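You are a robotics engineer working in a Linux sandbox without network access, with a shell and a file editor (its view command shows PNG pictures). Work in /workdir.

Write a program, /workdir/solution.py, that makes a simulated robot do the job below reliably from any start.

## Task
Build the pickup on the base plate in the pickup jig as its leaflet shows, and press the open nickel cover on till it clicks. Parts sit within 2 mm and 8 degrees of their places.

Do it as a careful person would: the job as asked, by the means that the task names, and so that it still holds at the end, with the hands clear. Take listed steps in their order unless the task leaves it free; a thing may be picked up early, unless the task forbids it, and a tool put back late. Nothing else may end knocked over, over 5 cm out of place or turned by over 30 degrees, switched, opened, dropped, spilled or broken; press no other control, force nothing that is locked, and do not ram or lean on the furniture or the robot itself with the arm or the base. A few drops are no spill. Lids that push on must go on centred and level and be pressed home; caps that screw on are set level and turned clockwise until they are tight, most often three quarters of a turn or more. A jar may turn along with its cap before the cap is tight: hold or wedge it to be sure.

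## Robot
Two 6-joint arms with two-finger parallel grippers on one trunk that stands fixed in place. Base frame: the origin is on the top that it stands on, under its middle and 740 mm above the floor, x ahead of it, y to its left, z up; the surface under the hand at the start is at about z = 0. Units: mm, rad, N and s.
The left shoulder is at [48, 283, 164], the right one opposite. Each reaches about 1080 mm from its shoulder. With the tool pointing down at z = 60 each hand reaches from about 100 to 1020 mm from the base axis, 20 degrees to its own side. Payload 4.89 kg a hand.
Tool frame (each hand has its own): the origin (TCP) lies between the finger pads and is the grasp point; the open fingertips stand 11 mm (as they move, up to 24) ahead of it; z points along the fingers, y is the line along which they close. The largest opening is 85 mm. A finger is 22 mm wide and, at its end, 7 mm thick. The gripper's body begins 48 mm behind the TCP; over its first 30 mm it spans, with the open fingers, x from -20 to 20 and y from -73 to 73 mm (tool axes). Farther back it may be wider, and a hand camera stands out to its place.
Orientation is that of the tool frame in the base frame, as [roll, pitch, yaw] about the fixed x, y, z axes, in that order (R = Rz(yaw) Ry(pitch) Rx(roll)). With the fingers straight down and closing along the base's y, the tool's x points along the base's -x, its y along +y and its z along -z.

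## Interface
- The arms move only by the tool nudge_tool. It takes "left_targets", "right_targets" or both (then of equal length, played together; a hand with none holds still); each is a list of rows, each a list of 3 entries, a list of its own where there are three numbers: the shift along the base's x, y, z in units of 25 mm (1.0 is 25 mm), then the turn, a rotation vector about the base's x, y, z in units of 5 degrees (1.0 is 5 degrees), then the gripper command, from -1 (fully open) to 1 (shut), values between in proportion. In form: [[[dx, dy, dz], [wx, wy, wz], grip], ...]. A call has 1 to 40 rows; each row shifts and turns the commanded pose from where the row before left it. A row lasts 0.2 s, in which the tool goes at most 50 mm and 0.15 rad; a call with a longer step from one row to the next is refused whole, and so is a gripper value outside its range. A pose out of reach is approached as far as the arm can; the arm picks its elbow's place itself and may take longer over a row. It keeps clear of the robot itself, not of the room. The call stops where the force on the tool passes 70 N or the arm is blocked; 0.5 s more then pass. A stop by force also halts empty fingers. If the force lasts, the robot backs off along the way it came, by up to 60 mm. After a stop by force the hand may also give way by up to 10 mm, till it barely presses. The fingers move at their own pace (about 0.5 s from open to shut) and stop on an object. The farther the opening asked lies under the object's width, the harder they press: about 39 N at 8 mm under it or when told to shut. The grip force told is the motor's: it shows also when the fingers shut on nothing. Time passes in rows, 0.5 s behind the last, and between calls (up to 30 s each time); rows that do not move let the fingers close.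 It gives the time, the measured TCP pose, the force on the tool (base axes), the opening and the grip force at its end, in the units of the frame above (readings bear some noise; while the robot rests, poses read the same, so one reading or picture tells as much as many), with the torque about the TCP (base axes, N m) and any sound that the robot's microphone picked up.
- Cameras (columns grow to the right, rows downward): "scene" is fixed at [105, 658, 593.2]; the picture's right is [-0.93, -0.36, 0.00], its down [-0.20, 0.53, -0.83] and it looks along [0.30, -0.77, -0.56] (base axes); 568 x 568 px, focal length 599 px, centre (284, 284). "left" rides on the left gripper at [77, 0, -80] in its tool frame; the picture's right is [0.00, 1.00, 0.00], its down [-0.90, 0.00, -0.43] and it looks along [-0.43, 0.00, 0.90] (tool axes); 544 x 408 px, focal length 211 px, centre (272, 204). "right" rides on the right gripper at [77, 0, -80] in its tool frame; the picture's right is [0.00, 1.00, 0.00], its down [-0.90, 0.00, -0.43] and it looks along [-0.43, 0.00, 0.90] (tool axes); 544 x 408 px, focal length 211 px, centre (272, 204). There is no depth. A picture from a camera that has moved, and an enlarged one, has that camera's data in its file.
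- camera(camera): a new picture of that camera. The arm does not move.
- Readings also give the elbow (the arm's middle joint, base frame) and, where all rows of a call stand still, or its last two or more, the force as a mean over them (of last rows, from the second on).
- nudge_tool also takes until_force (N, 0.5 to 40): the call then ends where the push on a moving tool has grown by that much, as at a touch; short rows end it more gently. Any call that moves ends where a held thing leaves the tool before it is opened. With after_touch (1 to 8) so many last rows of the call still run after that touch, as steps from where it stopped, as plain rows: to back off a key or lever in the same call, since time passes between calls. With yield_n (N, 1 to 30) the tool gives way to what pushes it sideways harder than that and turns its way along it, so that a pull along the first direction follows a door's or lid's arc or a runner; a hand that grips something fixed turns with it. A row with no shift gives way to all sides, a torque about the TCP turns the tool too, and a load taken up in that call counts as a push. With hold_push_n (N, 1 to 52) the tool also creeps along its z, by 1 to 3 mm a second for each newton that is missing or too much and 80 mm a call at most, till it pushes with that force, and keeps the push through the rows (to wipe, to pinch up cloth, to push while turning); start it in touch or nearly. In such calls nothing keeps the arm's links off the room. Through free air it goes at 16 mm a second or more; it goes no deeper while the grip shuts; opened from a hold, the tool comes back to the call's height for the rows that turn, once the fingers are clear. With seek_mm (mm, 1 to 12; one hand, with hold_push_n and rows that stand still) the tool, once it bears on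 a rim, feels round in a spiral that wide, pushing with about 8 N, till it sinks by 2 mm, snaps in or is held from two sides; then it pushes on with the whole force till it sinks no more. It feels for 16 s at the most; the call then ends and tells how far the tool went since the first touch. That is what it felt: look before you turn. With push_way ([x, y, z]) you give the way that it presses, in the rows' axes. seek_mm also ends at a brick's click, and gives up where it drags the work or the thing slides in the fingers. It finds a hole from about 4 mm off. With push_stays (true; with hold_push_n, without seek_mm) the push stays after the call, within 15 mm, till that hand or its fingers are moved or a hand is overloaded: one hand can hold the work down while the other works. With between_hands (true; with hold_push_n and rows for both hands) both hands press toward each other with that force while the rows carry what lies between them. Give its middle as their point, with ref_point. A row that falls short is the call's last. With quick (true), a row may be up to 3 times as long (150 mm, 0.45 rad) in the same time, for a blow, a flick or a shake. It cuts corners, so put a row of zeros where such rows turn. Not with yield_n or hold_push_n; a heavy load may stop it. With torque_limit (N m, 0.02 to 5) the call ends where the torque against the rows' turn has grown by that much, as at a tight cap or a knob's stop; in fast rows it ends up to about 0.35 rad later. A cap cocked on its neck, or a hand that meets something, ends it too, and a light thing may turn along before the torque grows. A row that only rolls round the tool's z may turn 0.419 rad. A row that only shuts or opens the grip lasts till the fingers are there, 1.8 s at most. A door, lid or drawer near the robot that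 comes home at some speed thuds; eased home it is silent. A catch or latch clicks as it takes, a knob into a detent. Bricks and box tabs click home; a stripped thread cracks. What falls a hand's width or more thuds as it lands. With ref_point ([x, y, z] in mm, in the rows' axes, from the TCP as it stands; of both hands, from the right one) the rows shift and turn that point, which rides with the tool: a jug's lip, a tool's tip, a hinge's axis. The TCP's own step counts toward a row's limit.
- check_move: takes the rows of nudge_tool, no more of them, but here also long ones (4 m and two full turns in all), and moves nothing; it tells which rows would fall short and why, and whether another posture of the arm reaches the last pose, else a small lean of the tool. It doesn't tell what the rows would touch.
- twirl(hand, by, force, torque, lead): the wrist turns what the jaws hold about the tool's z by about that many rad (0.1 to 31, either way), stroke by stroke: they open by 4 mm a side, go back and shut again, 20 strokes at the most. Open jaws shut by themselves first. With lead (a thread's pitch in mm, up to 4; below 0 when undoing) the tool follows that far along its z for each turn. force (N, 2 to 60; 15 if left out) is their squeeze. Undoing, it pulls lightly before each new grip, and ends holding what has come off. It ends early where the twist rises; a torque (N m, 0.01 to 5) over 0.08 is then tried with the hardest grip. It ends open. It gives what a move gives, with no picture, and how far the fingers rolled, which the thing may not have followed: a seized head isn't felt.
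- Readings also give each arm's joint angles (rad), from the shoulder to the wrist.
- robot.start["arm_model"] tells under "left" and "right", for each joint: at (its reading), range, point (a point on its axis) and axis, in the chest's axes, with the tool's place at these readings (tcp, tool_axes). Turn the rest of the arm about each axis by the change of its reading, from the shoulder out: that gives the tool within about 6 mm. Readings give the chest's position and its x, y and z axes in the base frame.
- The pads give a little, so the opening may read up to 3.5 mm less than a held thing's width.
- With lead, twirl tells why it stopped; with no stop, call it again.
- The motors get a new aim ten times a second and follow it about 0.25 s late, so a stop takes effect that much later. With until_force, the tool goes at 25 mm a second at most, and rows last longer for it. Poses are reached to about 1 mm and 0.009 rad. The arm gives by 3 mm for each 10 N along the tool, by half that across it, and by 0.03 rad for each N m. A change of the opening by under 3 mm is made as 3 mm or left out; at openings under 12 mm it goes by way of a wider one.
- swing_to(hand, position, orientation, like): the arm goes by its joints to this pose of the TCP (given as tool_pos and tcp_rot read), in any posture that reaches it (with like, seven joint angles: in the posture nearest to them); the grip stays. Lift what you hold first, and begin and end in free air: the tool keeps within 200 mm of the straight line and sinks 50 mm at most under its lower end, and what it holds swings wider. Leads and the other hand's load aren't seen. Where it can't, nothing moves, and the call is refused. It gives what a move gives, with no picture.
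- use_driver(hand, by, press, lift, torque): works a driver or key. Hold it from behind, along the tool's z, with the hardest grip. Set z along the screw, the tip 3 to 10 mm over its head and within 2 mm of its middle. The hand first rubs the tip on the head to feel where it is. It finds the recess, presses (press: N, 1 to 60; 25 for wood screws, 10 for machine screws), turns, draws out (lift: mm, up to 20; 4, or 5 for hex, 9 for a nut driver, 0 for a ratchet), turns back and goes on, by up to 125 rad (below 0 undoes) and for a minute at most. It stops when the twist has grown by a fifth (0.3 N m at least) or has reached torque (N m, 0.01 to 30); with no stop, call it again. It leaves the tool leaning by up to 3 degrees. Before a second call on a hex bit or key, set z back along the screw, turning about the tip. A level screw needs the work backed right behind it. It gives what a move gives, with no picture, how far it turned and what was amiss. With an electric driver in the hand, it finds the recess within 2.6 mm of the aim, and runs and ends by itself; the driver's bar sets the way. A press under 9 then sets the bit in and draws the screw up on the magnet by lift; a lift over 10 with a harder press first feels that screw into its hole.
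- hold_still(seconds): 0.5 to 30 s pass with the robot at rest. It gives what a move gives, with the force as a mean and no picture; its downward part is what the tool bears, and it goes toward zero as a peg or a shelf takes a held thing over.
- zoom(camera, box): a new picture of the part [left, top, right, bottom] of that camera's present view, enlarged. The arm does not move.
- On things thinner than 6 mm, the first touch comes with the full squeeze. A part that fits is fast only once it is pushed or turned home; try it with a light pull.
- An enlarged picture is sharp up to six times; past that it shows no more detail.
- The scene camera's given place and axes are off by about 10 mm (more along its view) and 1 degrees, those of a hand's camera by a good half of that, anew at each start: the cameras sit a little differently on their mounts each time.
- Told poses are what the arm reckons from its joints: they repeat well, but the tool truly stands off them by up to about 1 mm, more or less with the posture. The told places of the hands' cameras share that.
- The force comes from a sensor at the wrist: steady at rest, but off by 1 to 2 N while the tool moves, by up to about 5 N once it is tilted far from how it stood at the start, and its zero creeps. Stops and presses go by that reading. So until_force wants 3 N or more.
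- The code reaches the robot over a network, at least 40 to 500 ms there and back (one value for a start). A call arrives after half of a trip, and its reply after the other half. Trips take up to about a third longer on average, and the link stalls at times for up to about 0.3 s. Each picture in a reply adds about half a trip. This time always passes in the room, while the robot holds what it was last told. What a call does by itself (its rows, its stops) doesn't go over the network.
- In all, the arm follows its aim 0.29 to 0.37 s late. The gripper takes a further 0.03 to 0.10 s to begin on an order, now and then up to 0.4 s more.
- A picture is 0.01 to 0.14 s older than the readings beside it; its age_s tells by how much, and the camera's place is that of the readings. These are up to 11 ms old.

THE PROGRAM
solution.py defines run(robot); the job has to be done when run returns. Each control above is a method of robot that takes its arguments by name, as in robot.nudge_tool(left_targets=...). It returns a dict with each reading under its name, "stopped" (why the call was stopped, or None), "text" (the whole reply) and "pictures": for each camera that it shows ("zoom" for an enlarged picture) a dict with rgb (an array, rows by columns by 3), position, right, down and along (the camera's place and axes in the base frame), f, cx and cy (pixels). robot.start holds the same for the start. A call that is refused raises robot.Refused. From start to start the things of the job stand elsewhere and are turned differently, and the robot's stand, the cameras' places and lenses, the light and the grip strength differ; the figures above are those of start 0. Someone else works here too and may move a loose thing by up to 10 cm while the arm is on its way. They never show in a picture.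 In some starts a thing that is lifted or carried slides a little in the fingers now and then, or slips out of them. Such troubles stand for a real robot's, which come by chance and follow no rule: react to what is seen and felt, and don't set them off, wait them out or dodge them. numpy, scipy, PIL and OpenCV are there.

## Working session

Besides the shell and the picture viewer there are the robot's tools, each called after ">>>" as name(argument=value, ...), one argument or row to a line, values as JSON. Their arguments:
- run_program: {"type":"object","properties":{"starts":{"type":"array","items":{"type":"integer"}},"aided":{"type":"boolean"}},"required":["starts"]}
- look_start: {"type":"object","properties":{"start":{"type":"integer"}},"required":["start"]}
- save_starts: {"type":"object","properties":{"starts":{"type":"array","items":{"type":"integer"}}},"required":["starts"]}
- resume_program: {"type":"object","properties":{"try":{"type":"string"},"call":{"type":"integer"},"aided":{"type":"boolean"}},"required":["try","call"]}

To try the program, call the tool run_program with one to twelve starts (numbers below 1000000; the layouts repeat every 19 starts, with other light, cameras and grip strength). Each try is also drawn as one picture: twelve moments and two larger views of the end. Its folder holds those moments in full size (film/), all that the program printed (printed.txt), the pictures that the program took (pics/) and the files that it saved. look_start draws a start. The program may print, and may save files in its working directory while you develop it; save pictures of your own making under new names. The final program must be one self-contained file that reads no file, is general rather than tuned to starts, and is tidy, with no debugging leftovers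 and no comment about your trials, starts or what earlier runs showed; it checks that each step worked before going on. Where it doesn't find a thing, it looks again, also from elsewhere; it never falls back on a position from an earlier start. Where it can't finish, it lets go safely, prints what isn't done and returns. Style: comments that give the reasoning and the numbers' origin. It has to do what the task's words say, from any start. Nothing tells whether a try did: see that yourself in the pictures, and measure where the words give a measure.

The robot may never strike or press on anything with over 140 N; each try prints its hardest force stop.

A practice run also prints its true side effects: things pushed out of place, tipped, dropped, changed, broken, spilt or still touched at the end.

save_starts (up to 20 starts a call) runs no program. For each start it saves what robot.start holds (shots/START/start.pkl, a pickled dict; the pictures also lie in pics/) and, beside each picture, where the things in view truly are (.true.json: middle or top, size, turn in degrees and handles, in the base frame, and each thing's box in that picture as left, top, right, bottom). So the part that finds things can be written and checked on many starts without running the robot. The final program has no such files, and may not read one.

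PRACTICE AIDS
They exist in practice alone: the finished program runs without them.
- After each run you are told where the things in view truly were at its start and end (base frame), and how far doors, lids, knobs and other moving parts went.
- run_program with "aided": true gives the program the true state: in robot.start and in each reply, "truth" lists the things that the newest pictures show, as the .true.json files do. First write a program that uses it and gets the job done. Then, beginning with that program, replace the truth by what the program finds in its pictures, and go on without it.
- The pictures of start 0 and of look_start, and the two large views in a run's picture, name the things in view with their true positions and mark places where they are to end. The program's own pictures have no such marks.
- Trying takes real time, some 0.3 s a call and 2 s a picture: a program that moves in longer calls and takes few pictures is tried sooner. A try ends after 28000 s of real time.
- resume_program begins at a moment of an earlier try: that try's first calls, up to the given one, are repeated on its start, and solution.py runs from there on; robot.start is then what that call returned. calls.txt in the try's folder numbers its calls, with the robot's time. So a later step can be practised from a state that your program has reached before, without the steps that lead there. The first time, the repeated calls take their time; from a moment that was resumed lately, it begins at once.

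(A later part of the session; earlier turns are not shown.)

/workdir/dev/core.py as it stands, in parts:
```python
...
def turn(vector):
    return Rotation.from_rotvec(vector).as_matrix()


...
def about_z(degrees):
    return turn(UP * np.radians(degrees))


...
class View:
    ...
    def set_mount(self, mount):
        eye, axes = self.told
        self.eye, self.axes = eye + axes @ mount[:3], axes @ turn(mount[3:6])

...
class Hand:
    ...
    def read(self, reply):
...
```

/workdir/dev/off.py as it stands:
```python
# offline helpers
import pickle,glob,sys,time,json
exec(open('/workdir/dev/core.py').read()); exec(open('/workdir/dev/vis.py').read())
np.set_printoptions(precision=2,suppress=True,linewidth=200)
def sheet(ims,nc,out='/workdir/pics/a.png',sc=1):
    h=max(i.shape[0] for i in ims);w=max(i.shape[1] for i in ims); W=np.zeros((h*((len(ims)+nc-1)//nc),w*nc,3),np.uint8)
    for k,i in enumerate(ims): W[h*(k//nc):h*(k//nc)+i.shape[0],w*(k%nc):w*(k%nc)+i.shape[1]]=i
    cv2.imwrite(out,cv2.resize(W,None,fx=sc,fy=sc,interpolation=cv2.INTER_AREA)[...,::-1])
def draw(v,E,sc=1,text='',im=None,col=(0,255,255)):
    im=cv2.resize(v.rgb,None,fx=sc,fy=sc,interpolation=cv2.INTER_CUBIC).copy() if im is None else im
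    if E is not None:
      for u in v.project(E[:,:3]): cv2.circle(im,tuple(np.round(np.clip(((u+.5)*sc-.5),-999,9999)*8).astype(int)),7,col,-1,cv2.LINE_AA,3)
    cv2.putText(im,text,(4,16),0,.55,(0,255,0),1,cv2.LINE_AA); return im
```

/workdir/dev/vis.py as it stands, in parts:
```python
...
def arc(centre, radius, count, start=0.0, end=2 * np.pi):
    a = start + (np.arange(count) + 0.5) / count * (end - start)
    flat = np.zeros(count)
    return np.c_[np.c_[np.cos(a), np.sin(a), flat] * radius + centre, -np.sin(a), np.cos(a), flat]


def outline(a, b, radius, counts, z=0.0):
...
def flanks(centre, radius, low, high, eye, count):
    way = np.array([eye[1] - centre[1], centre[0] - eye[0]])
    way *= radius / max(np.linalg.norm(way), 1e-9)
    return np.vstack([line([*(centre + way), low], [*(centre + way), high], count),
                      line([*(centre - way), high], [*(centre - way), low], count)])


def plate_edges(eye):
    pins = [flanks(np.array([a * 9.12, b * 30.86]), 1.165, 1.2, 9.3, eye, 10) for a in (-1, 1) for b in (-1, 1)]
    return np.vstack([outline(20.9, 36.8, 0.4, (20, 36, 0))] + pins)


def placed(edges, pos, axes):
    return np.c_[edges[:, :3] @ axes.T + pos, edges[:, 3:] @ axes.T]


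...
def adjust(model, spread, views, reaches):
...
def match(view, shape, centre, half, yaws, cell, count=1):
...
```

```bash
cd /workdir; cat > /tmp/a.py <<'E'
exec(open('/workdir/dev/off.py').read())
M=pickle.load(open('dev/mounts.pkl','rb'))
class V2(View):
    k=(0,0)
    def project(s,P):
        q=(P-s.eye)@s.axes; xy=q[...,:2]/q[...,2:]; xy=xy*(1+s.k[0]+s.k[1]*(xy**2).sum(-1,keepdims=True)); return xy*s.f+s.centre
def run(V,J,x0,fr):
    def model(x,v):
        y=x[:10]+x0; v.set_mount(y[:6]); R=turn([x[10],x[11],0])@about_z(y[9]); p=J+y[6:9]; v.k=x[12:14]
        e=R.T@(v.eye-p)
        pins=[flanks(np.array([a*(9.12+x[16]),b*(30.86+x[17])]),1.165,1.2,9.3,e,10) for a in (-1,1) for b in (-1,1)]
        return placed(np.vstack([outline(20.9+x[14],36.8+x[15],.4,(20,36,0))]+pins),p,R)
    x,q=adjust(model,[3,3,3,.01,.01,.01,3,3,3,2]+list(np.array([.01,.01,.02,.05,.5,.5,.5,.5])*fr),V,(5,3,2,2))
    per=[]
    for v in V:
        def m2(z,v): E=model(x,v).copy(); E[:,:3]+=z; return E
        per.append(adjust(m2,[1,1,0],[v],(3,2,2))[0][:2])
    return x,q,np.array(per)
for d in list(M)[::2]:
    D=pickle.load(open(d,'rb')); V=[V2(l['pic']) for l in D['log'] if l['tag']=='cal']
    print(d[5:16])
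    for fr in ([0]*8,[1,1,0,0,0,0,0,0],[1,1,1,0,0,0,0,0],[1,1,1,1,0,0,0,0],[1,1,1,1,1,1,1,1]):
        x,q,per=run(V,D['J'],M[d],np.array(fr)); print('   q %.2f per %.2f'%(q,np.sqrt((per**2).mean())),'dm',x[:3],'dp',x[6:9],'tilt',x[10:12]*1000,'k',x[12:14]*100,x[14:])
E
python /tmp/a.py
```

```text
014_start19
   q 0.69 per 0.22 dm [ 0.   -0.01 -0.  ] dp [ 0.    0.   -0.02] tilt [0. 0.] k [0. 0.] [0. 0. 0. 0.]
   q 0.69 per 0.22 dm [ 0.03  0.01 -0.01] dp [ 0.01 -0.04 -0.1 ] tilt [-3.73 -1.53] k [0. 0.] [0. 0. 0. 0.]
   q 0.70 per 0.22 dm [ 0.03 -0.08  0.4 ] dp [ 0.   -0.03 -0.07] tilt [-3.13 -1.75] k [-0.26  0.  ] [0. 0. 0. 0.]
   q 0.71 per 0.13 dm [-0.05  0.1  -0.38] dp [-0.01  0.02 -0.13] tilt [-1.47 -3.77] k [0.08 2.86] [0. 0. 0. 0.]
   q 0.85 per 0.09 dm [0.35 0.14 1.02] dp [-0.01 -0.12  0.54] tilt [-0.13 -0.57] k [ 0.65 -0.46] [-0.38 -0.44 -0.12 -0.43]
014_start21
   q 0.71 per 0.19 dm [-0.01 -0.01  0.02] dp [-0.  0.  0.] tilt [0. 0.] k [0. 0.] [0. 0. 0. 0.]
   q 0.72 per 0.21 dm [-0.26 -0.07 -0.11] dp [0.01 0.03 0.1 ] tilt [-4.18 -0.02] k [0. 0.] [0. 0. 0. 0.]
   q 0.78 per 0.20 dm [-0.13 -0.22  2.15] dp [-0.02  0.01  0.12] tilt [-3.5  -3.38] k [-1.3  0. ] [0. 0. 0. 0.]
   q 0.75 per 0.20 dm [-0.15 -0.18  0.65] dp [0.01 0.01 0.07] tilt [-3.32 -1.82] k [-0.5   1.49] [0. 0. 0. 0.]
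   q 0.86 per 0.06 dm [-0.25 -0.08  1.14] dp [-0.    0.02 -0.21] tilt [-2.83  0.28] k [ 1.16 -1.49] [-0.36 -0.51 -0.09 -0.48]
014_start23
   q 0.75 per 0.20 dm [ 0.01 -0.01  0.02] dp [ 0.   -0.   -0.03] tilt [0. 0.] k [0. 0.] [0. 0. 0. 0.]
   q 0.77 per 0.20 dm [ 0.01  0.02 -0.02] dp [-0.01 -0.   -0.03] tilt [-1.41 -2.39] k [0. 0.] [0. 0. 0. 0.]
   q 0.77 per 0.13 dm [ 0.    0.04 -0.1 ] dp [-0.01 -0.   -0.03] tilt [-1.33 -2.26] k [0.05 0.  ] [0. 0. 0. 0.]
   q 0.76 per 0.13 dm [-0.11 -0.03 -0.43] dp [-0.04  0.04  0.01] tilt [-2.39 -4.13] k [0.04 4.1 ] [0. 0. 0. 0.]
   q 0.89 per 0.04 dm [-0.05 -0.25  2.16] dp [-0.07  0.07  0.2 ] tilt [ 2.51 -8.66] k [-0.05  0.11] [-0.41 -0.45 -0.16 -0.38]
014_start25
   q 0.78 per 0.15 dm [-0.02  0.    0.02] dp [-0.    0.   -0.02] tilt [0. 0.] k [0. 0.] [0. 0. 0. 0.]
   q 0.77 per 0.18 dm [-0.03  0.   -0.07] dp [ 0.01 -0.01  0.  ] tilt [ 1.71 -2.05] k [0. 0.] [0. 0. 0. 0.]
   q 0.77 per 0.18 dm [-0.02  0.   -0.04] dp [ 0.   -0.01  0.01] tilt [ 1.46 -1.72] k [-0.01  0.  ] [0. 0. 0. 0.]
   q 0.78 per 0.14 dm [ 0.14 -0.04  0.19] dp [ 0.   -0.05  0.04] tilt [ 1.28 -2.8 ] k [-0.32  3.88] [0. 0. 0. 0.]
   q 0.81 per 0.06 dm [0.21 0.17 1.15] dp [ 0.03 -0.01  0.08] tilt [-0.91 -8.55] k [-0.17  1.77] [-0.21 -0.16 -0.1  -0.19]
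014_start27
   q 0.76 per 0.17 dm [ 0.02 -0.02 -0.05] dp [ 0.01 -0.01  0.01] tilt [0. 0.] k [0. 0.] [0. 0. 0. 0.]
   q 0.77 per 0.15 dm [0.02 0.02 0.  ] dp [ 0.   -0.   -0.03] tilt [ 0.73 -2.52] k [0. 0.] [0. 0. 0. 0.]
   q 0.76 per 0.20 dm [-0.02 -0.17  1.02] dp [-0.    0.01 -0.01] tilt [ 0.91 -2.06] k [-0.66  0.  ] [0. 0. 0. 0.]
   q 0.78 per 0.14 dm [-0.07 -0.07  0.42] dp [-0.    0.02 -0.06] tilt [ 1.08 -1.83] k [-0.43  2.53] [0. 0. 0. 0.]
   q 0.86 per 0.10 dm [-0.01 -0.13  1.48] dp [-0.    0.02  0.66] tilt [ 1.17 -3.07] k [ 0.47 -0.15] [-0.44 -0.58 -0.11 -0.49]
015_start29
   q 0.79 per 0.17 dm [ 0.01 -0.03 -0.01] dp [ 0. -0. -0.] tilt [0. 0.] k [0. 0.] [0. 0. 0. 0.]
   q 0.79 per 0.17 dm [-0.01 -0.03 -0.02] dp [ 0.   -0.01  0.02] tilt [-1.34  1.55] k [0. 0.] [0. 0. 0. 0.]
   q 0.78 per 0.10 dm [-0.3  -0.37  2.8 ] dp [-0.03  0.06  0.07] tilt [-1.32  3.11] k [-1.56  0.  ] [0. 0. 0. 0.]
   q 0.79 per 0.10 dm [-0.25 -0.21  1.39] dp [0.01 0.03 0.05] tilt [-1.66 -1.31] k [-0.92  1.88] [0. 0. 0. 0.]
   q 0.88 per 0.08 dm [0.06 0.21 1.41] dp [-0.08  0.01 -0.09] tilt [ 0.07 -2.55] k [ 0.37 -0.64] [-0.31 -0.42 -0.1  -0.34]
015_start31
   q 0.71 per 0.19 dm [-0.   -0.01 -0.  ] dp [0.   0.   0.02] tilt [0. 0.] k [0. 0.] [0. 0. 0. 0.]
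   q 0.72 per 0.17 dm [-0.05 -0.04  0.09] dp [-0.01 -0.   -0.02] tilt [-3.12  6.56] k [0. 0.] [0. 0. 0. 0.]
   q 0.70 per 0.14 dm [ 0.01 -0.46  3.05] dp [ 0.   -0.04  0.12] tilt [-0.93  2.52] k [-1.81  0.  ] [0. 0. 0. 0.]
   q 0.74 per 0.13 dm [-0.07 -0.16  0.76] dp [-0.    0.01  0.03] tilt [-2.4   3.93] k [-0.53  1.95] [0. 0. 0. 0.]
   q 0.81 per 0.13 dm [-0.13 -0.27  2.04] dp [-0.18  0.02 -0.14] tilt [-3.18 -5.48] k [-0.53  0.31] [-0.28 -0.27 -0.07 -0.19]
015_start33
   q 0.78 per 0.15 dm [0. 0. 0.] dp [-0. -0. -0.] tilt [0. 0.] k [0. 0.] [0. 0. 0. 0.]
   q 0.79 per 0.07 dm [ 0.02 -0.01 -0.  ] dp [-0.   -0.01 -0.03] tilt [-1.13 -0.18] k [0. 0.] [0. 0. 0. 0.]
   q 0.78 per 0.06 dm [-0.01 -0.1   0.49] dp [-0.    0.01  0.03] tilt [-0.71 -0.3 ] k [-0.34  0.  ] [0. 0. 0. 0.]
   q 0.80 per 0.06 dm [-0.05 -0.07  0.22] dp [-0.01  0.02 -0.01] tilt [-0.79 -0.55] k [-0.28  2.41] [0. 0. 0. 0.]
   q 0.84 per 0.10 dm [0.11 0.12 1.26] dp [-0.03  0.01  0.27] tilt [-0.01 -2.6 ] k [ 0.63 -0.45] [-0.37 -0.57 -0.11 -0.41]
015_start35
   q 0.73 per 0.13 dm [0.   0.02 0.  ] dp [-0.  0.  0.] tilt [0. 0.] k [0. 0.] [0. 0. 0. 0.]
   q 0.75 per 0.13 dm [-0.02  0.13 -0.03] dp [0.   0.01 0.07] tilt [ 0.1  -4.34] k [0. 0.] [0. 0. 0. 0.]
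   q 0.73 per 0.16 dm [-0.18 -0.73  0.74] dp [0.07 0.05 0.64] tilt [3.49 9.76] k [-0.87  0.  ] [0. 0. 0. 0.]
   q 0.74 per 0.14 dm [-0.32 -0.72 -1.03] dp [0.19 0.09 0.3 ] tilt [0.64 1.62] k [-0.04  2.79] [0. 0. 0. 0.]
   q 0.87 per 0.06 dm [-0.08 -0.26 -0.19] dp [0.15 0.05 0.88] tilt [0.27 1.77] k [ 1.21 -1.19] [-0.45 -0.57 -0.19 -0.53]
015_start37
   q 0.67 per 0.22 dm [ 0.  0. -0.] dp [-0.  0.  0.] tilt [0. 0.] k [0. 0.] [0. 0. 0. 0.]
   q 0.66 per 0.21 dm [ 0.01  0.04 -0.03] dp [0.01 0.01 0.08] tilt [-2.52 -1.17] k [0. 0.] [0. 0. 0. 0.]
   q 0.66 per 0.19 dm [ 0.01  0.08 -0.28] dp [0.01 0.01 0.07] tilt [-2.4  -0.77] k [0.17 0.  ] [0. 0. 0. 0.]
   q 0.67 per 0.18 dm [-0.17  0.05 -0.65] dp [0.   0.02 0.04] tilt [-1.58 -3.16] k [0.15 4.4 ] [0. 0. 0. 0.]
   q 0.80 per 0.09 dm [-0.34  0.6  -0.66] dp [-0.06  0.16  0.63] tilt [-2.59 -1.19] k [1.76 0.14] [-0.39 -0.66 -0.14 -0.52]
015_start42
   q 0.79 per 0.17 dm [-0.    0.01 -0.  ] dp [-0.  0.  0.] tilt [0. 0.] k [0. 0.] [0. 0. 0. 0.]
   q 0.80 per 0.17 dm [0.02 0.05 0.07] dp [-0.02 -0.02  0.03] tilt [-4.8   2.87] k [0. 0.] [0. 0. 0. 0.]
   q 0.81 per 0.08 dm [-0.26 -0.35  3.06] dp [-0.04  0.02  0.2 ] tilt [-4.42  1.12] k [-1.78  0.  ] [0. 0. 0. 0.]
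   q 0.82 per 0.08 dm [-0.24 -0.22  1.86] dp [-0.03  0.02  0.12] tilt [-4.36  0.41] k [-1.11  1.2 ] [0. 0. 0. 0.]
   q 0.86 per 0.10 dm [-0.11  0.12  1.29] dp [-0.05  0.03  0.15] tilt [-1.15 -0.02] k [-0.26  0.82] [-0.19 -0.34 -0.01 -0.13]
```

```bash
cd /workdir; cat > /tmp/a.py <<'E'
exec(open('/workdir/dev/off.py').read())
M=pickle.load(open('dev/mounts.pkl','rb'))
class V2(View):
    k=(0,0)
    def project(s,P):
        q=(P-s.eye)@s.axes; xy=q[...,:2]/q[...,2:]; xy=xy*(1+s.k[0]+s.k[1]*(xy**2).sum(-1,keepdims=True)); return xy*s.f+s.centre
def run(V,J,x0,fr,dim):
    def model(x,v):
        y=x[:10]+x0; v.set_mount(y[:6]); R=turn([x[10],x[11],0])@about_z(y[9]); p=J+y[6:9]; v.k=x[12:14]
        e=R.T@(v.eye-p); d=dim+x[14:]
        pins=[flanks(np.array([a*d[2],b*d[3]]),d[4],1.2,9.3,e,10) for a in (-1,1) for b in (-1,1)]
        return placed(np.vstack([outline(d[0],d[1],.4,(20,36,0))]+pins),p,R)
    x,q=adjust(model,[3,3,3,.01,.01,.01,3,3,3,2]+list(np.array([.01,.01,.02,.05,.5,.5,.5,.5,.2])*fr),V,(6,4,3,2,2,2))
    per=[]
    for v in V:
        def m2(z,v): E=model(x,v).copy(); E[:,:3]+=z; return E
        per.append(adjust(m2,[1,1,0],[v],(3,2,2))[0][:2])
    return x,q,np.array(per)
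dim=np.array([20.5,36.25,9.0,30.4,1.15])
DD={d:pickle.load(open(d,'rb')) for d in M}
VV={d:[V2(l['pic']) for l in D['log'] if l['tag']=='cal'] for d,D in DD.items()}
for d in M: M[d][2]+=2
for fr in ([0]*9,[0,0,0,0,1,1,1,1,1],[0,0,1,1,0,0,0,0,0],[1,1,0,0,0,0,0,0,0],[1]*9):
    R=[]
    for d,D in DD.items():
        x,q,per=run(VV[d],D['J'],M[d],np.array(fr),dim); R.append(np.r_[q,np.sqrt((per**2).mean()),x[8]+M[d][8],x[10:12]*1000,x[12:14]*100,x[14:]])
        if not any(fr): M[d]=M[d]+x[:10]
    R=np.array(R); print(fr,'\n mean',R.mean(0),'\n sd  ',R.std(0))
pickle.dump(M,open('dev/mounts.pkl','wb'))
E
python /tmp/a.py
```

```text
[0, 0, 0, 0, 0, 0, 0, 0, 0] 
 mean [0.81 0.12 0.33 0.   0.   0.   0.   0.   0.   0.   0.   0.  ] 
 sd   [0.04 0.02 0.33 0.   0.   0.   0.   0.   0.   0.   0.   0.  ]
[0, 0, 0, 0, 1, 1, 1, 1, 1] 
 mean [0.84 0.09 0.26 0.   0.   0.   0.   0.09 0.12 0.02 0.13 0.02] 
 sd   [0.03 0.02 0.38 0.   0.   0.   0.   0.06 0.14 0.03 0.06 0.03]
[0, 0, 1, 1, 0, 0, 0, 0, 0] 
 mean [ 0.83  0.11  0.22  0.    0.    0.82 -0.8   0.    0.    0.    0.    0.  ] 
 sd   [0.03 0.02 0.35 0.   0.   0.4  0.46 0.   0.   0.   0.   0.  ]
[1, 1, 0, 0, 0, 0, 0, 0, 0] 
 mean [ 0.82  0.11  0.28 -1.76 -6.54  0.    0.    0.    0.    0.    0.    0.  ] 
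 sd   [0.04 0.02 0.32 2.22 3.02 0.   0.   0.   0.   0.   0.   0.  ]
[1, 1, 1, 1, 1, 1, 1, 1, 1] 
 mean [ 0.85  0.09  0.2  -0.8  -3.99  0.39 -0.24  0.04  0.07  0.01  0.08  0.02] 
 sd   [0.03 0.02 0.32 1.6  3.35 0.61 0.91 0.08 0.14 0.04 0.13 0.03]
```

```bash
cd /workdir; sed -i 's/a \* 9.12, b \* 30.86\]), 1.165/a * 9.0, b * 30.5]), 1.17/; s/outline(20.9, 36.8, 0.4/outline(20.58, 36.38, 0.4/' dev/vis.py; cat > /tmp/a.py <<'E'
exec(open('/workdir/dev/off.py').read())
M=pickle.load(open('dev/mounts.pkl','rb'))
DD={d:pickle.load(open(d,'rb')) for d in M}
for d,D in DD.items():
    x0=M[d]; J=D['J']
    def model(x,v):
        y=x+x0; v.set_mount(y[:6]); R=about_z(y[9]); p=J+y[6:9]; return placed(plate_edges(R.T@(v.eye-p)),p,R)
    x,q=adjust(model,[3,3,3,.01,.01,.01,3,3,3,2],[View(l['pic']) for l in D['log'] if l['tag']=='cal'],(5,3,2,2,2)); M[d]=x0+x
pickle.dump(M,open('dev/mounts.pkl','wb')); print(np.mean([m[6:] for m in M.values()],0),np.std([m[6:] for m in M.values()],0))
def coil(d,e): return np.vstack([outline(d[0],d[1],d[2],(2,24,6))]+[arc([0,(k-2.5)*d[3],d[7]],d[4],16) for k in range(6)]+[arc([0,s*d[5],0],d[6],10) for s in (-1,1)])
def cover(d,e): return np.r_[outline(d[0],d[1],d[2],(14,28,3)),outline(d[3],d[4],d[5],(14,28,2))]
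def bar(d,e): return outline(d[0],d[1],.2,(8,24,0))
def slug(d,e):
    a=np.arctan2(e[1],e[0])
    return np.r_[arc([0,0,0],d[0],14),flanks(np.zeros(2),d[1],-d[2]+1,-1,e,12),arc([0,0,-d[2]+.6],d[1],8,a-1.2,a+1.2),arc([0,0,-d[3]],d[1],8,a-1.2,a+1.2)]
P={'cream slug coil':(coil,[8.85,34,8.2,10,2.68,30.5,1.55,0],[1]*7+[0],11),'black screw coil':(coil,[8.85,34,8.2,10,2.68,30.5,1.55,0],[1]*8,11),
 'open nickel cover':(cover,[20.2,36.4,4,15.6,32.2,2],[1]*6,17),'bar magnet':(bar,[6.1,31],[1,1],18),'maple spacer':(bar,[4,27],[1,1],18),'pole slug':(slug,[1.65,2.42,14,.7],[1,1,2,1],14)}
ims=[]
for n,(f,d0,fr,z) in P.items():
    out=[]; d0=np.array(d0,float)
    for d,D in DD.items():
        L=D['log']; zb=M[d][8]
        for a,b in zip(L,L[1:]):
            if a['tag']!='top '+n or b['tag']!='near '+n or b['pos'][2]>60: continue
            T=[t for t in D['truth'] if t['name']==n]; t=min(T,key=lambda t:np.linalg.norm(t['centre'][:2]-b['pos'][:2]))
            V=[View(a['pic'],M[d]),View(b['pic'],M[d])]; yaw=t['yaw']+90
            s,p,yaw=match(V[1],lambda e:f(d0,e),[*t['centre'][:2],z+zb],5,[yaw-1,yaw,yaw+1],.2)[0]
            if s<.35: print('low',d,n,s); continue
            def model(x,v): R=about_z(yaw+x[3]); q=p+x[:3]; return placed(f(d0+x[4:],R.T@(v.eye-q)),q,R)
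            x,q=adjust(model,[1,1,1,1]+list(.3*np.array(fr)),V,(5,3,2,2))
            out.append(np.r_[s,q,p[2]+x[2]-zb,d0+x[4:]])
            if len(out) in (3,12): ims.append(draw(V[1],model(x,V[1])))
    out=np.array(out); print(n,len(out),'\n  ',np.median(out,0),'\n  ',out.std(0))
sheet(ims,4,sc=.9)
E
python /tmp/a.py
```

```text
[ 1.06  0.02  0.2  -0.01] [0.87 0.62 0.25 0.16]
cream slug coil 21 
   [ 0.98  0.86 11.06  8.88 34.03  8.19 10.01  2.68 30.54  1.55  0.  ] 
   [0.01 0.1  0.64 0.05 0.14 0.02 0.05 0.05 0.14 0.05 0.  ]
low runs/014_start28/log.pkl black screw coil 0.07716747
low runs/015_start42/log.pkl black screw coil 0.08259933
black screw coil 17 
   [ 0.86  0.83 11.1   8.84 33.99  8.19 10.02  2.83 30.54  1.59  0.4 ] 
   [0.04 0.09 0.59 0.04 0.14 0.03 0.05 0.04 0.13 0.08 0.06]
low runs/014_start23/log.pkl open nickel cover 0.0800021
low runs/014_start23/log.pkl open nickel cover 0.3198643
open nickel cover 21 
   [ 0.79  0.9  17.18 20.67 36.51  4.08 15.67 32.36  2.03] 
   [0.07 0.06 0.58 0.09 0.17 0.04 0.07 0.17 0.04]
bar magnet 21 
   [ 0.98  0.77 17.97  6.26 31.04] 
   [0.01 0.1  0.39 0.08 0.13]
maple spacer 42 
   [ 0.99  0.95 18.12  4.04 26.98] 
   [0.   0.05 0.52 0.04 0.11]
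low runs/014_start27/log.pkl pole slug 0.22741216
low runs/014_start27/log.pkl pole slug 0.16625087
pole slug 124 
   [ 0.9   0.78 13.97  1.61  2.44 13.86  0.8 ] 
   [0.02 0.11 0.54 0.01 0.02 0.07 0.03]
```

View /workdir/pics/a.png

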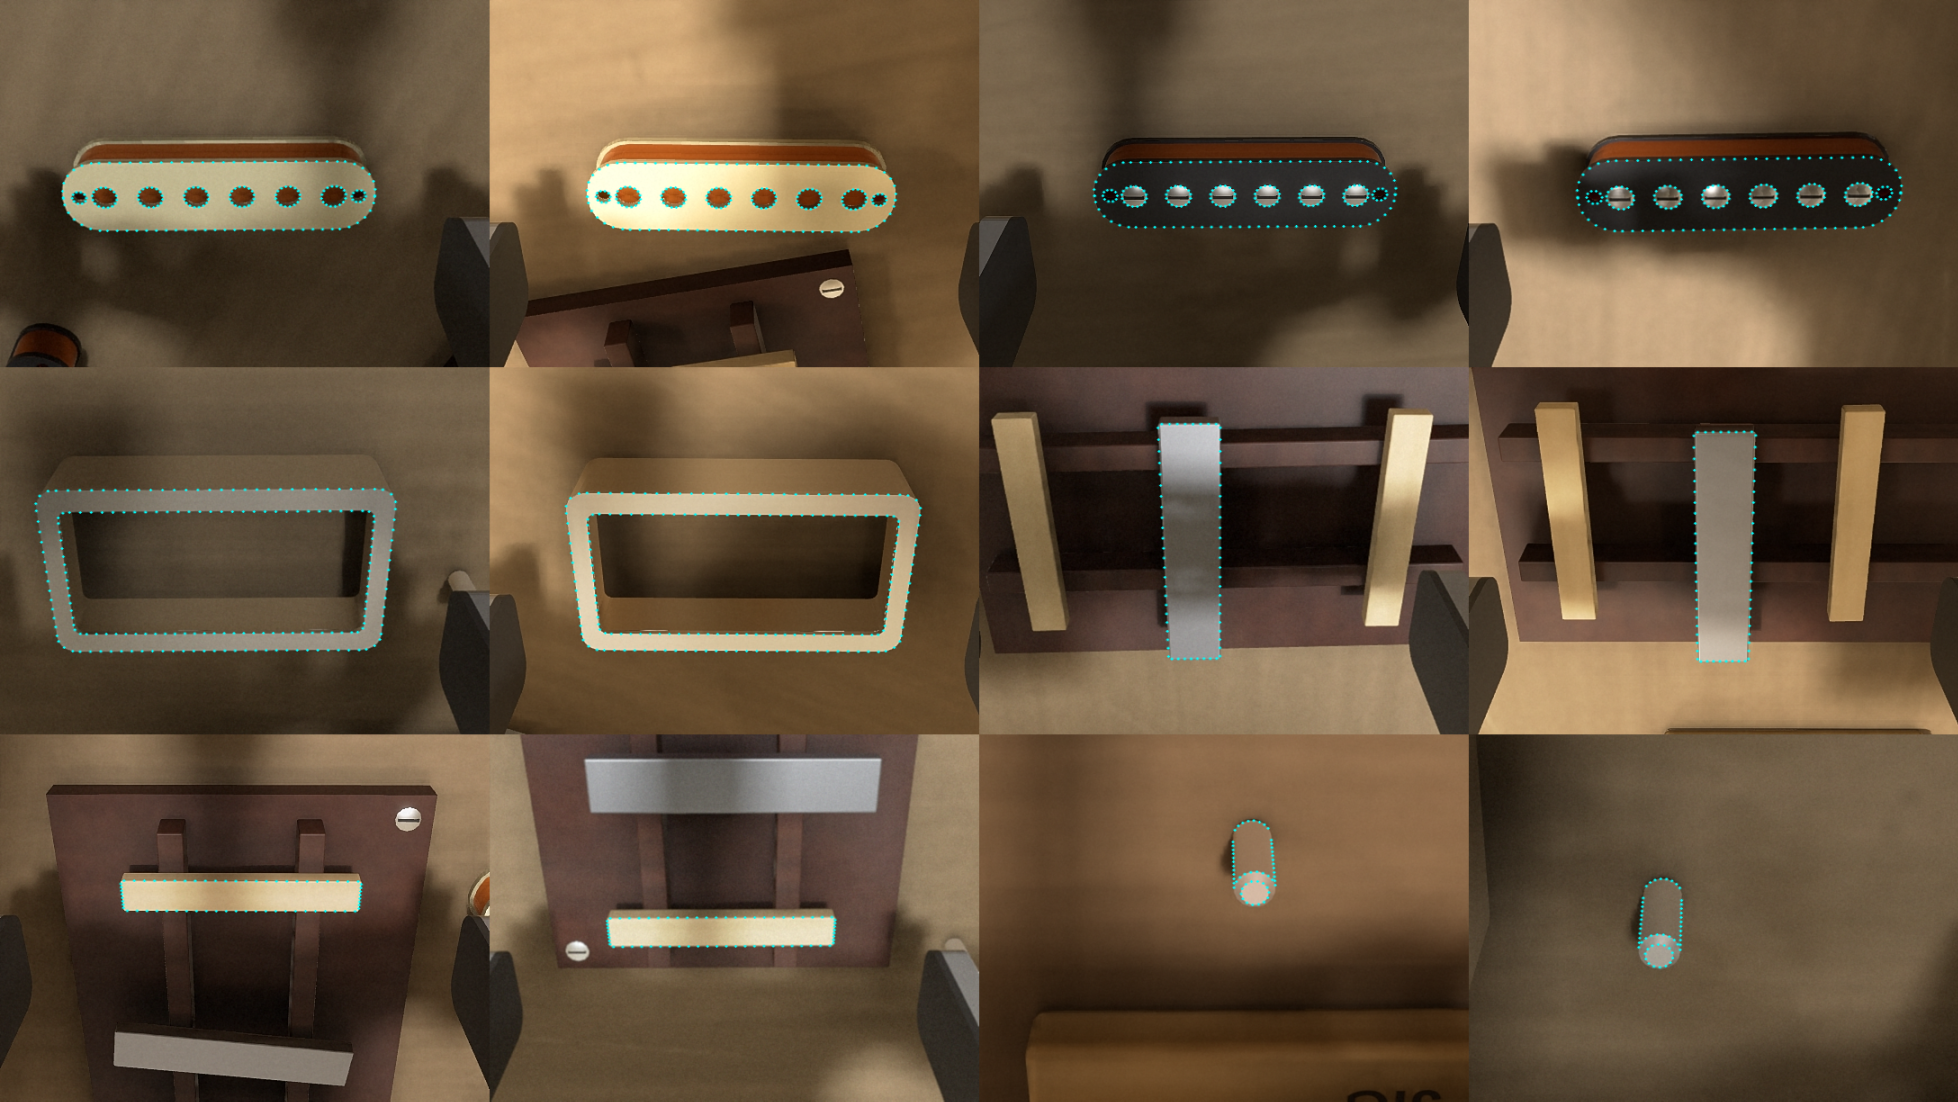

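```bash
cd /workdir
cat > /tmp/a.py <<'E'
exec(open('/workdir/dev/off.py').read())
D=pickle.load(open('runs/014_start27/log.pkl','rb')); L=D['log']
print([t for t in D['truth'] if t['name']=='pole slug'])
ims=[l['pic']['rgb'] for l in L if l['tag'].endswith('slug')]
sheet(ims,4,sc=.7)
E
python /tmp/a.py
```

```text
[{'name': 'pole slug', 'centre': [373.0, 2.0, 6.0], 'size': [5.0, 5.0, 14.0], 'yaw': -61.0, 'tilt': 45, 'foot_top_z': [-1.0, 13.0]}, {'name': 'pole slug', 'centre': [402.0, 13.0, 7.0], 'size': [5.0, 5.0, 14.0], 'yaw': 135.0, 'tilt': 0, 'foot_top_z': [0.0, 14.0]}, {'name': 'pole slug', 'centre': [389.0, -200.0, 7.0], 'size': [5.0, 5.0, 14.0], 'yaw': 69.0, 'tilt': 0, 'foot_top_z': [0.0, 14.0]}, {'name': 'pole slug', 'centre': [256.0, -135.0, 7.0], 'size': [5.0, 5.0, 14.0], 'yaw': 93.0, 'tilt': 0, 'foot_top_z': [0.0, 14.0]}, {'name': 'pole slug', 'centre': [309.0, -21.0, 2.0], 'size': [5.0, 5.0, 14.0], 'yaw': 177.0, 'tilt': 90, 'foot_top_z': [-1.0, 5.0]}, {'name': 'pole slug', 'centre': [244.0, -169.0, 7.0], 'size': [5.0, 5.0, 14.0], 'yaw': 51.0, 'tilt': 0, 'foot_top_z': [0.0, 14.0]}]
```

View /workdir/pics/a.png

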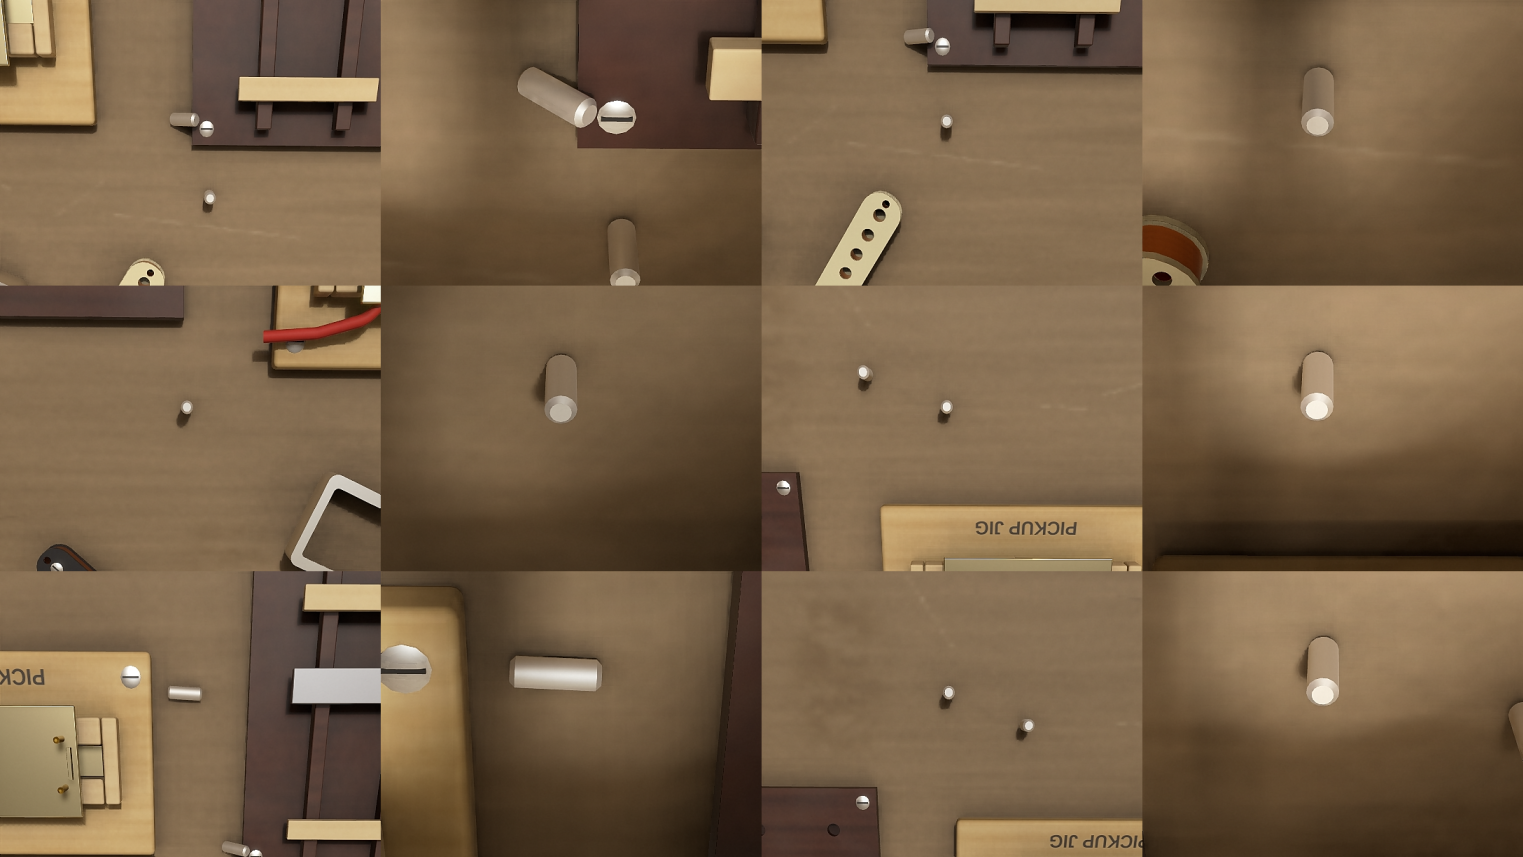

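```bash
cd /workdir; cat > /tmp/a.py <<'E'
exec(open('/workdir/dev/off.py').read())
for d in sorted(glob.glob('runs/01[45]*/log.pkl')):
    D=pickle.load(open(d,'rb')); s=int(d.split('start')[1].split('/')[0])
    S=[]
    for t in D['truth']:
        if t['name']=='pole slug' and all(np.linalg.norm(np.subtract(t['centre'],q['centre']))>5 for q in S): S.append(t)
    print(s%19,D['J'][:2],len(S),[(int(t['centre'][0]-D['J'][0]),int(t['centre'][1]-D['J'][1]))+((t['tilt'],t['centre'][2]) if t['tilt'] or t['centre'][2]!=7 else ()) for t in S],[(t['name'],t['tilt']) for t in D['truth'] if t['tilt'] and t['name']!='pole slug'])
E
python /tmp/a.py
```

```text
0 [334.   0.] 6 [(-84, 25), (-27, 235), (-66, -35), (-166, -99), (172, -127), (105, -125)] []
1 [334. 500.] 6 [(-101, -199), (-86, 65), (73, 120), (70, 84), (-46, 61), (79, -251)] []
2 [334.   0.] 6 [(121, 105), (140, -76), (-78, 26), (-86, 56), (-106, 32), (104, -60)] []
3 [284.  50.] 6 [(87, 100), (87, -141), (124, 53), (52, -242), (48, -268), (-26, -245)] []
4 [334. 100.] 6 [(60, -257), (45, 84), (-105, 25), (98, -89), (-75, 42), (-120, -244)] [('open nickel cover', 1)]
5 [ 334. -100.] 6 [(89, 90), (160, -38), (-70, -37), (62, -220), (-115, 59), (-110, 22)] []
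6 [334.   0.] 6 [(141, 75), (-152, -234), (41, -87), (164, -109), (45, 214), (-185, -19)] []
7 [284. -50.] 6 [(93, -76), (100, -52), (-94, -123), (135, 75), (156, -78), (131, -145)] []
8 [ 334. -100.] 6 [(39, 102, 45, 6.0), (68, 113), (55, -100), (-78, -35), (-25, 79, 90, 2.0), (-90, -69)] []
9 [284.  50.] 6 [(149, -57), (165, 172), (-98, -46), (86, 54), (-76, -115), (-56, -209)] []
10 [334.   0.] 6 [(96, -20), (97, 96), (155, -116), (-104, -165), (-149, -25), (-154, 109)] []
11 [334.   0.] 6 [(120, -200), (63, -135), (111, -75), (71, -69), (-154, 107), (-174, -68)] []
12 [334.   0.] 6 [(80, 32), (171, -160), (-74, -125), (115, -265), (-98, -213), (-147, -93)] []
13 [ 334. -100.] 6 [(95, 197), (67, -6), (-96, -79), (159, 153), (60, 70), (89, -99)] []
14 [334.   0.] 6 [(69, -213), (-133, 1), (101, 58), (-64, -234), (-189, -117), (-186, -37)] []
15 [334.   0.] 6 [(56, -80), (-75, -114), (-65, -76), (57, -154), (-59, 34), (-101, 62)] []
16 [334.   0.] 6 [(127, 109), (105, 172), (89, -123), (-81, -22), (153, -131), (-169, -73)] []
17 [284. -50.] 6 [(126, -7), (135, 15), (-20, 96), (-63, 36), (43, -91), (-135, -140)] []
18 [ 334. -100.] 6 [(72, 22), (85, -2), (66, 78), (66, -111), (-103, 71), (-141, -162)] []
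1 [334. 500.] 6 [(-86, 65), (73, 120), (70, 84), (-46, 61), (79, -251), (-101, -199)] []
4 [334. 100.] 6 [(98, -89), (45, 84), (-105, 25), (-75, 42), (60, -257), (-120, -244)] []
9 [284.  50.] 6 [(149, -56), (86, 54), (165, 173), (-76, -115), (-98, -46), (-56, -209)] []
```

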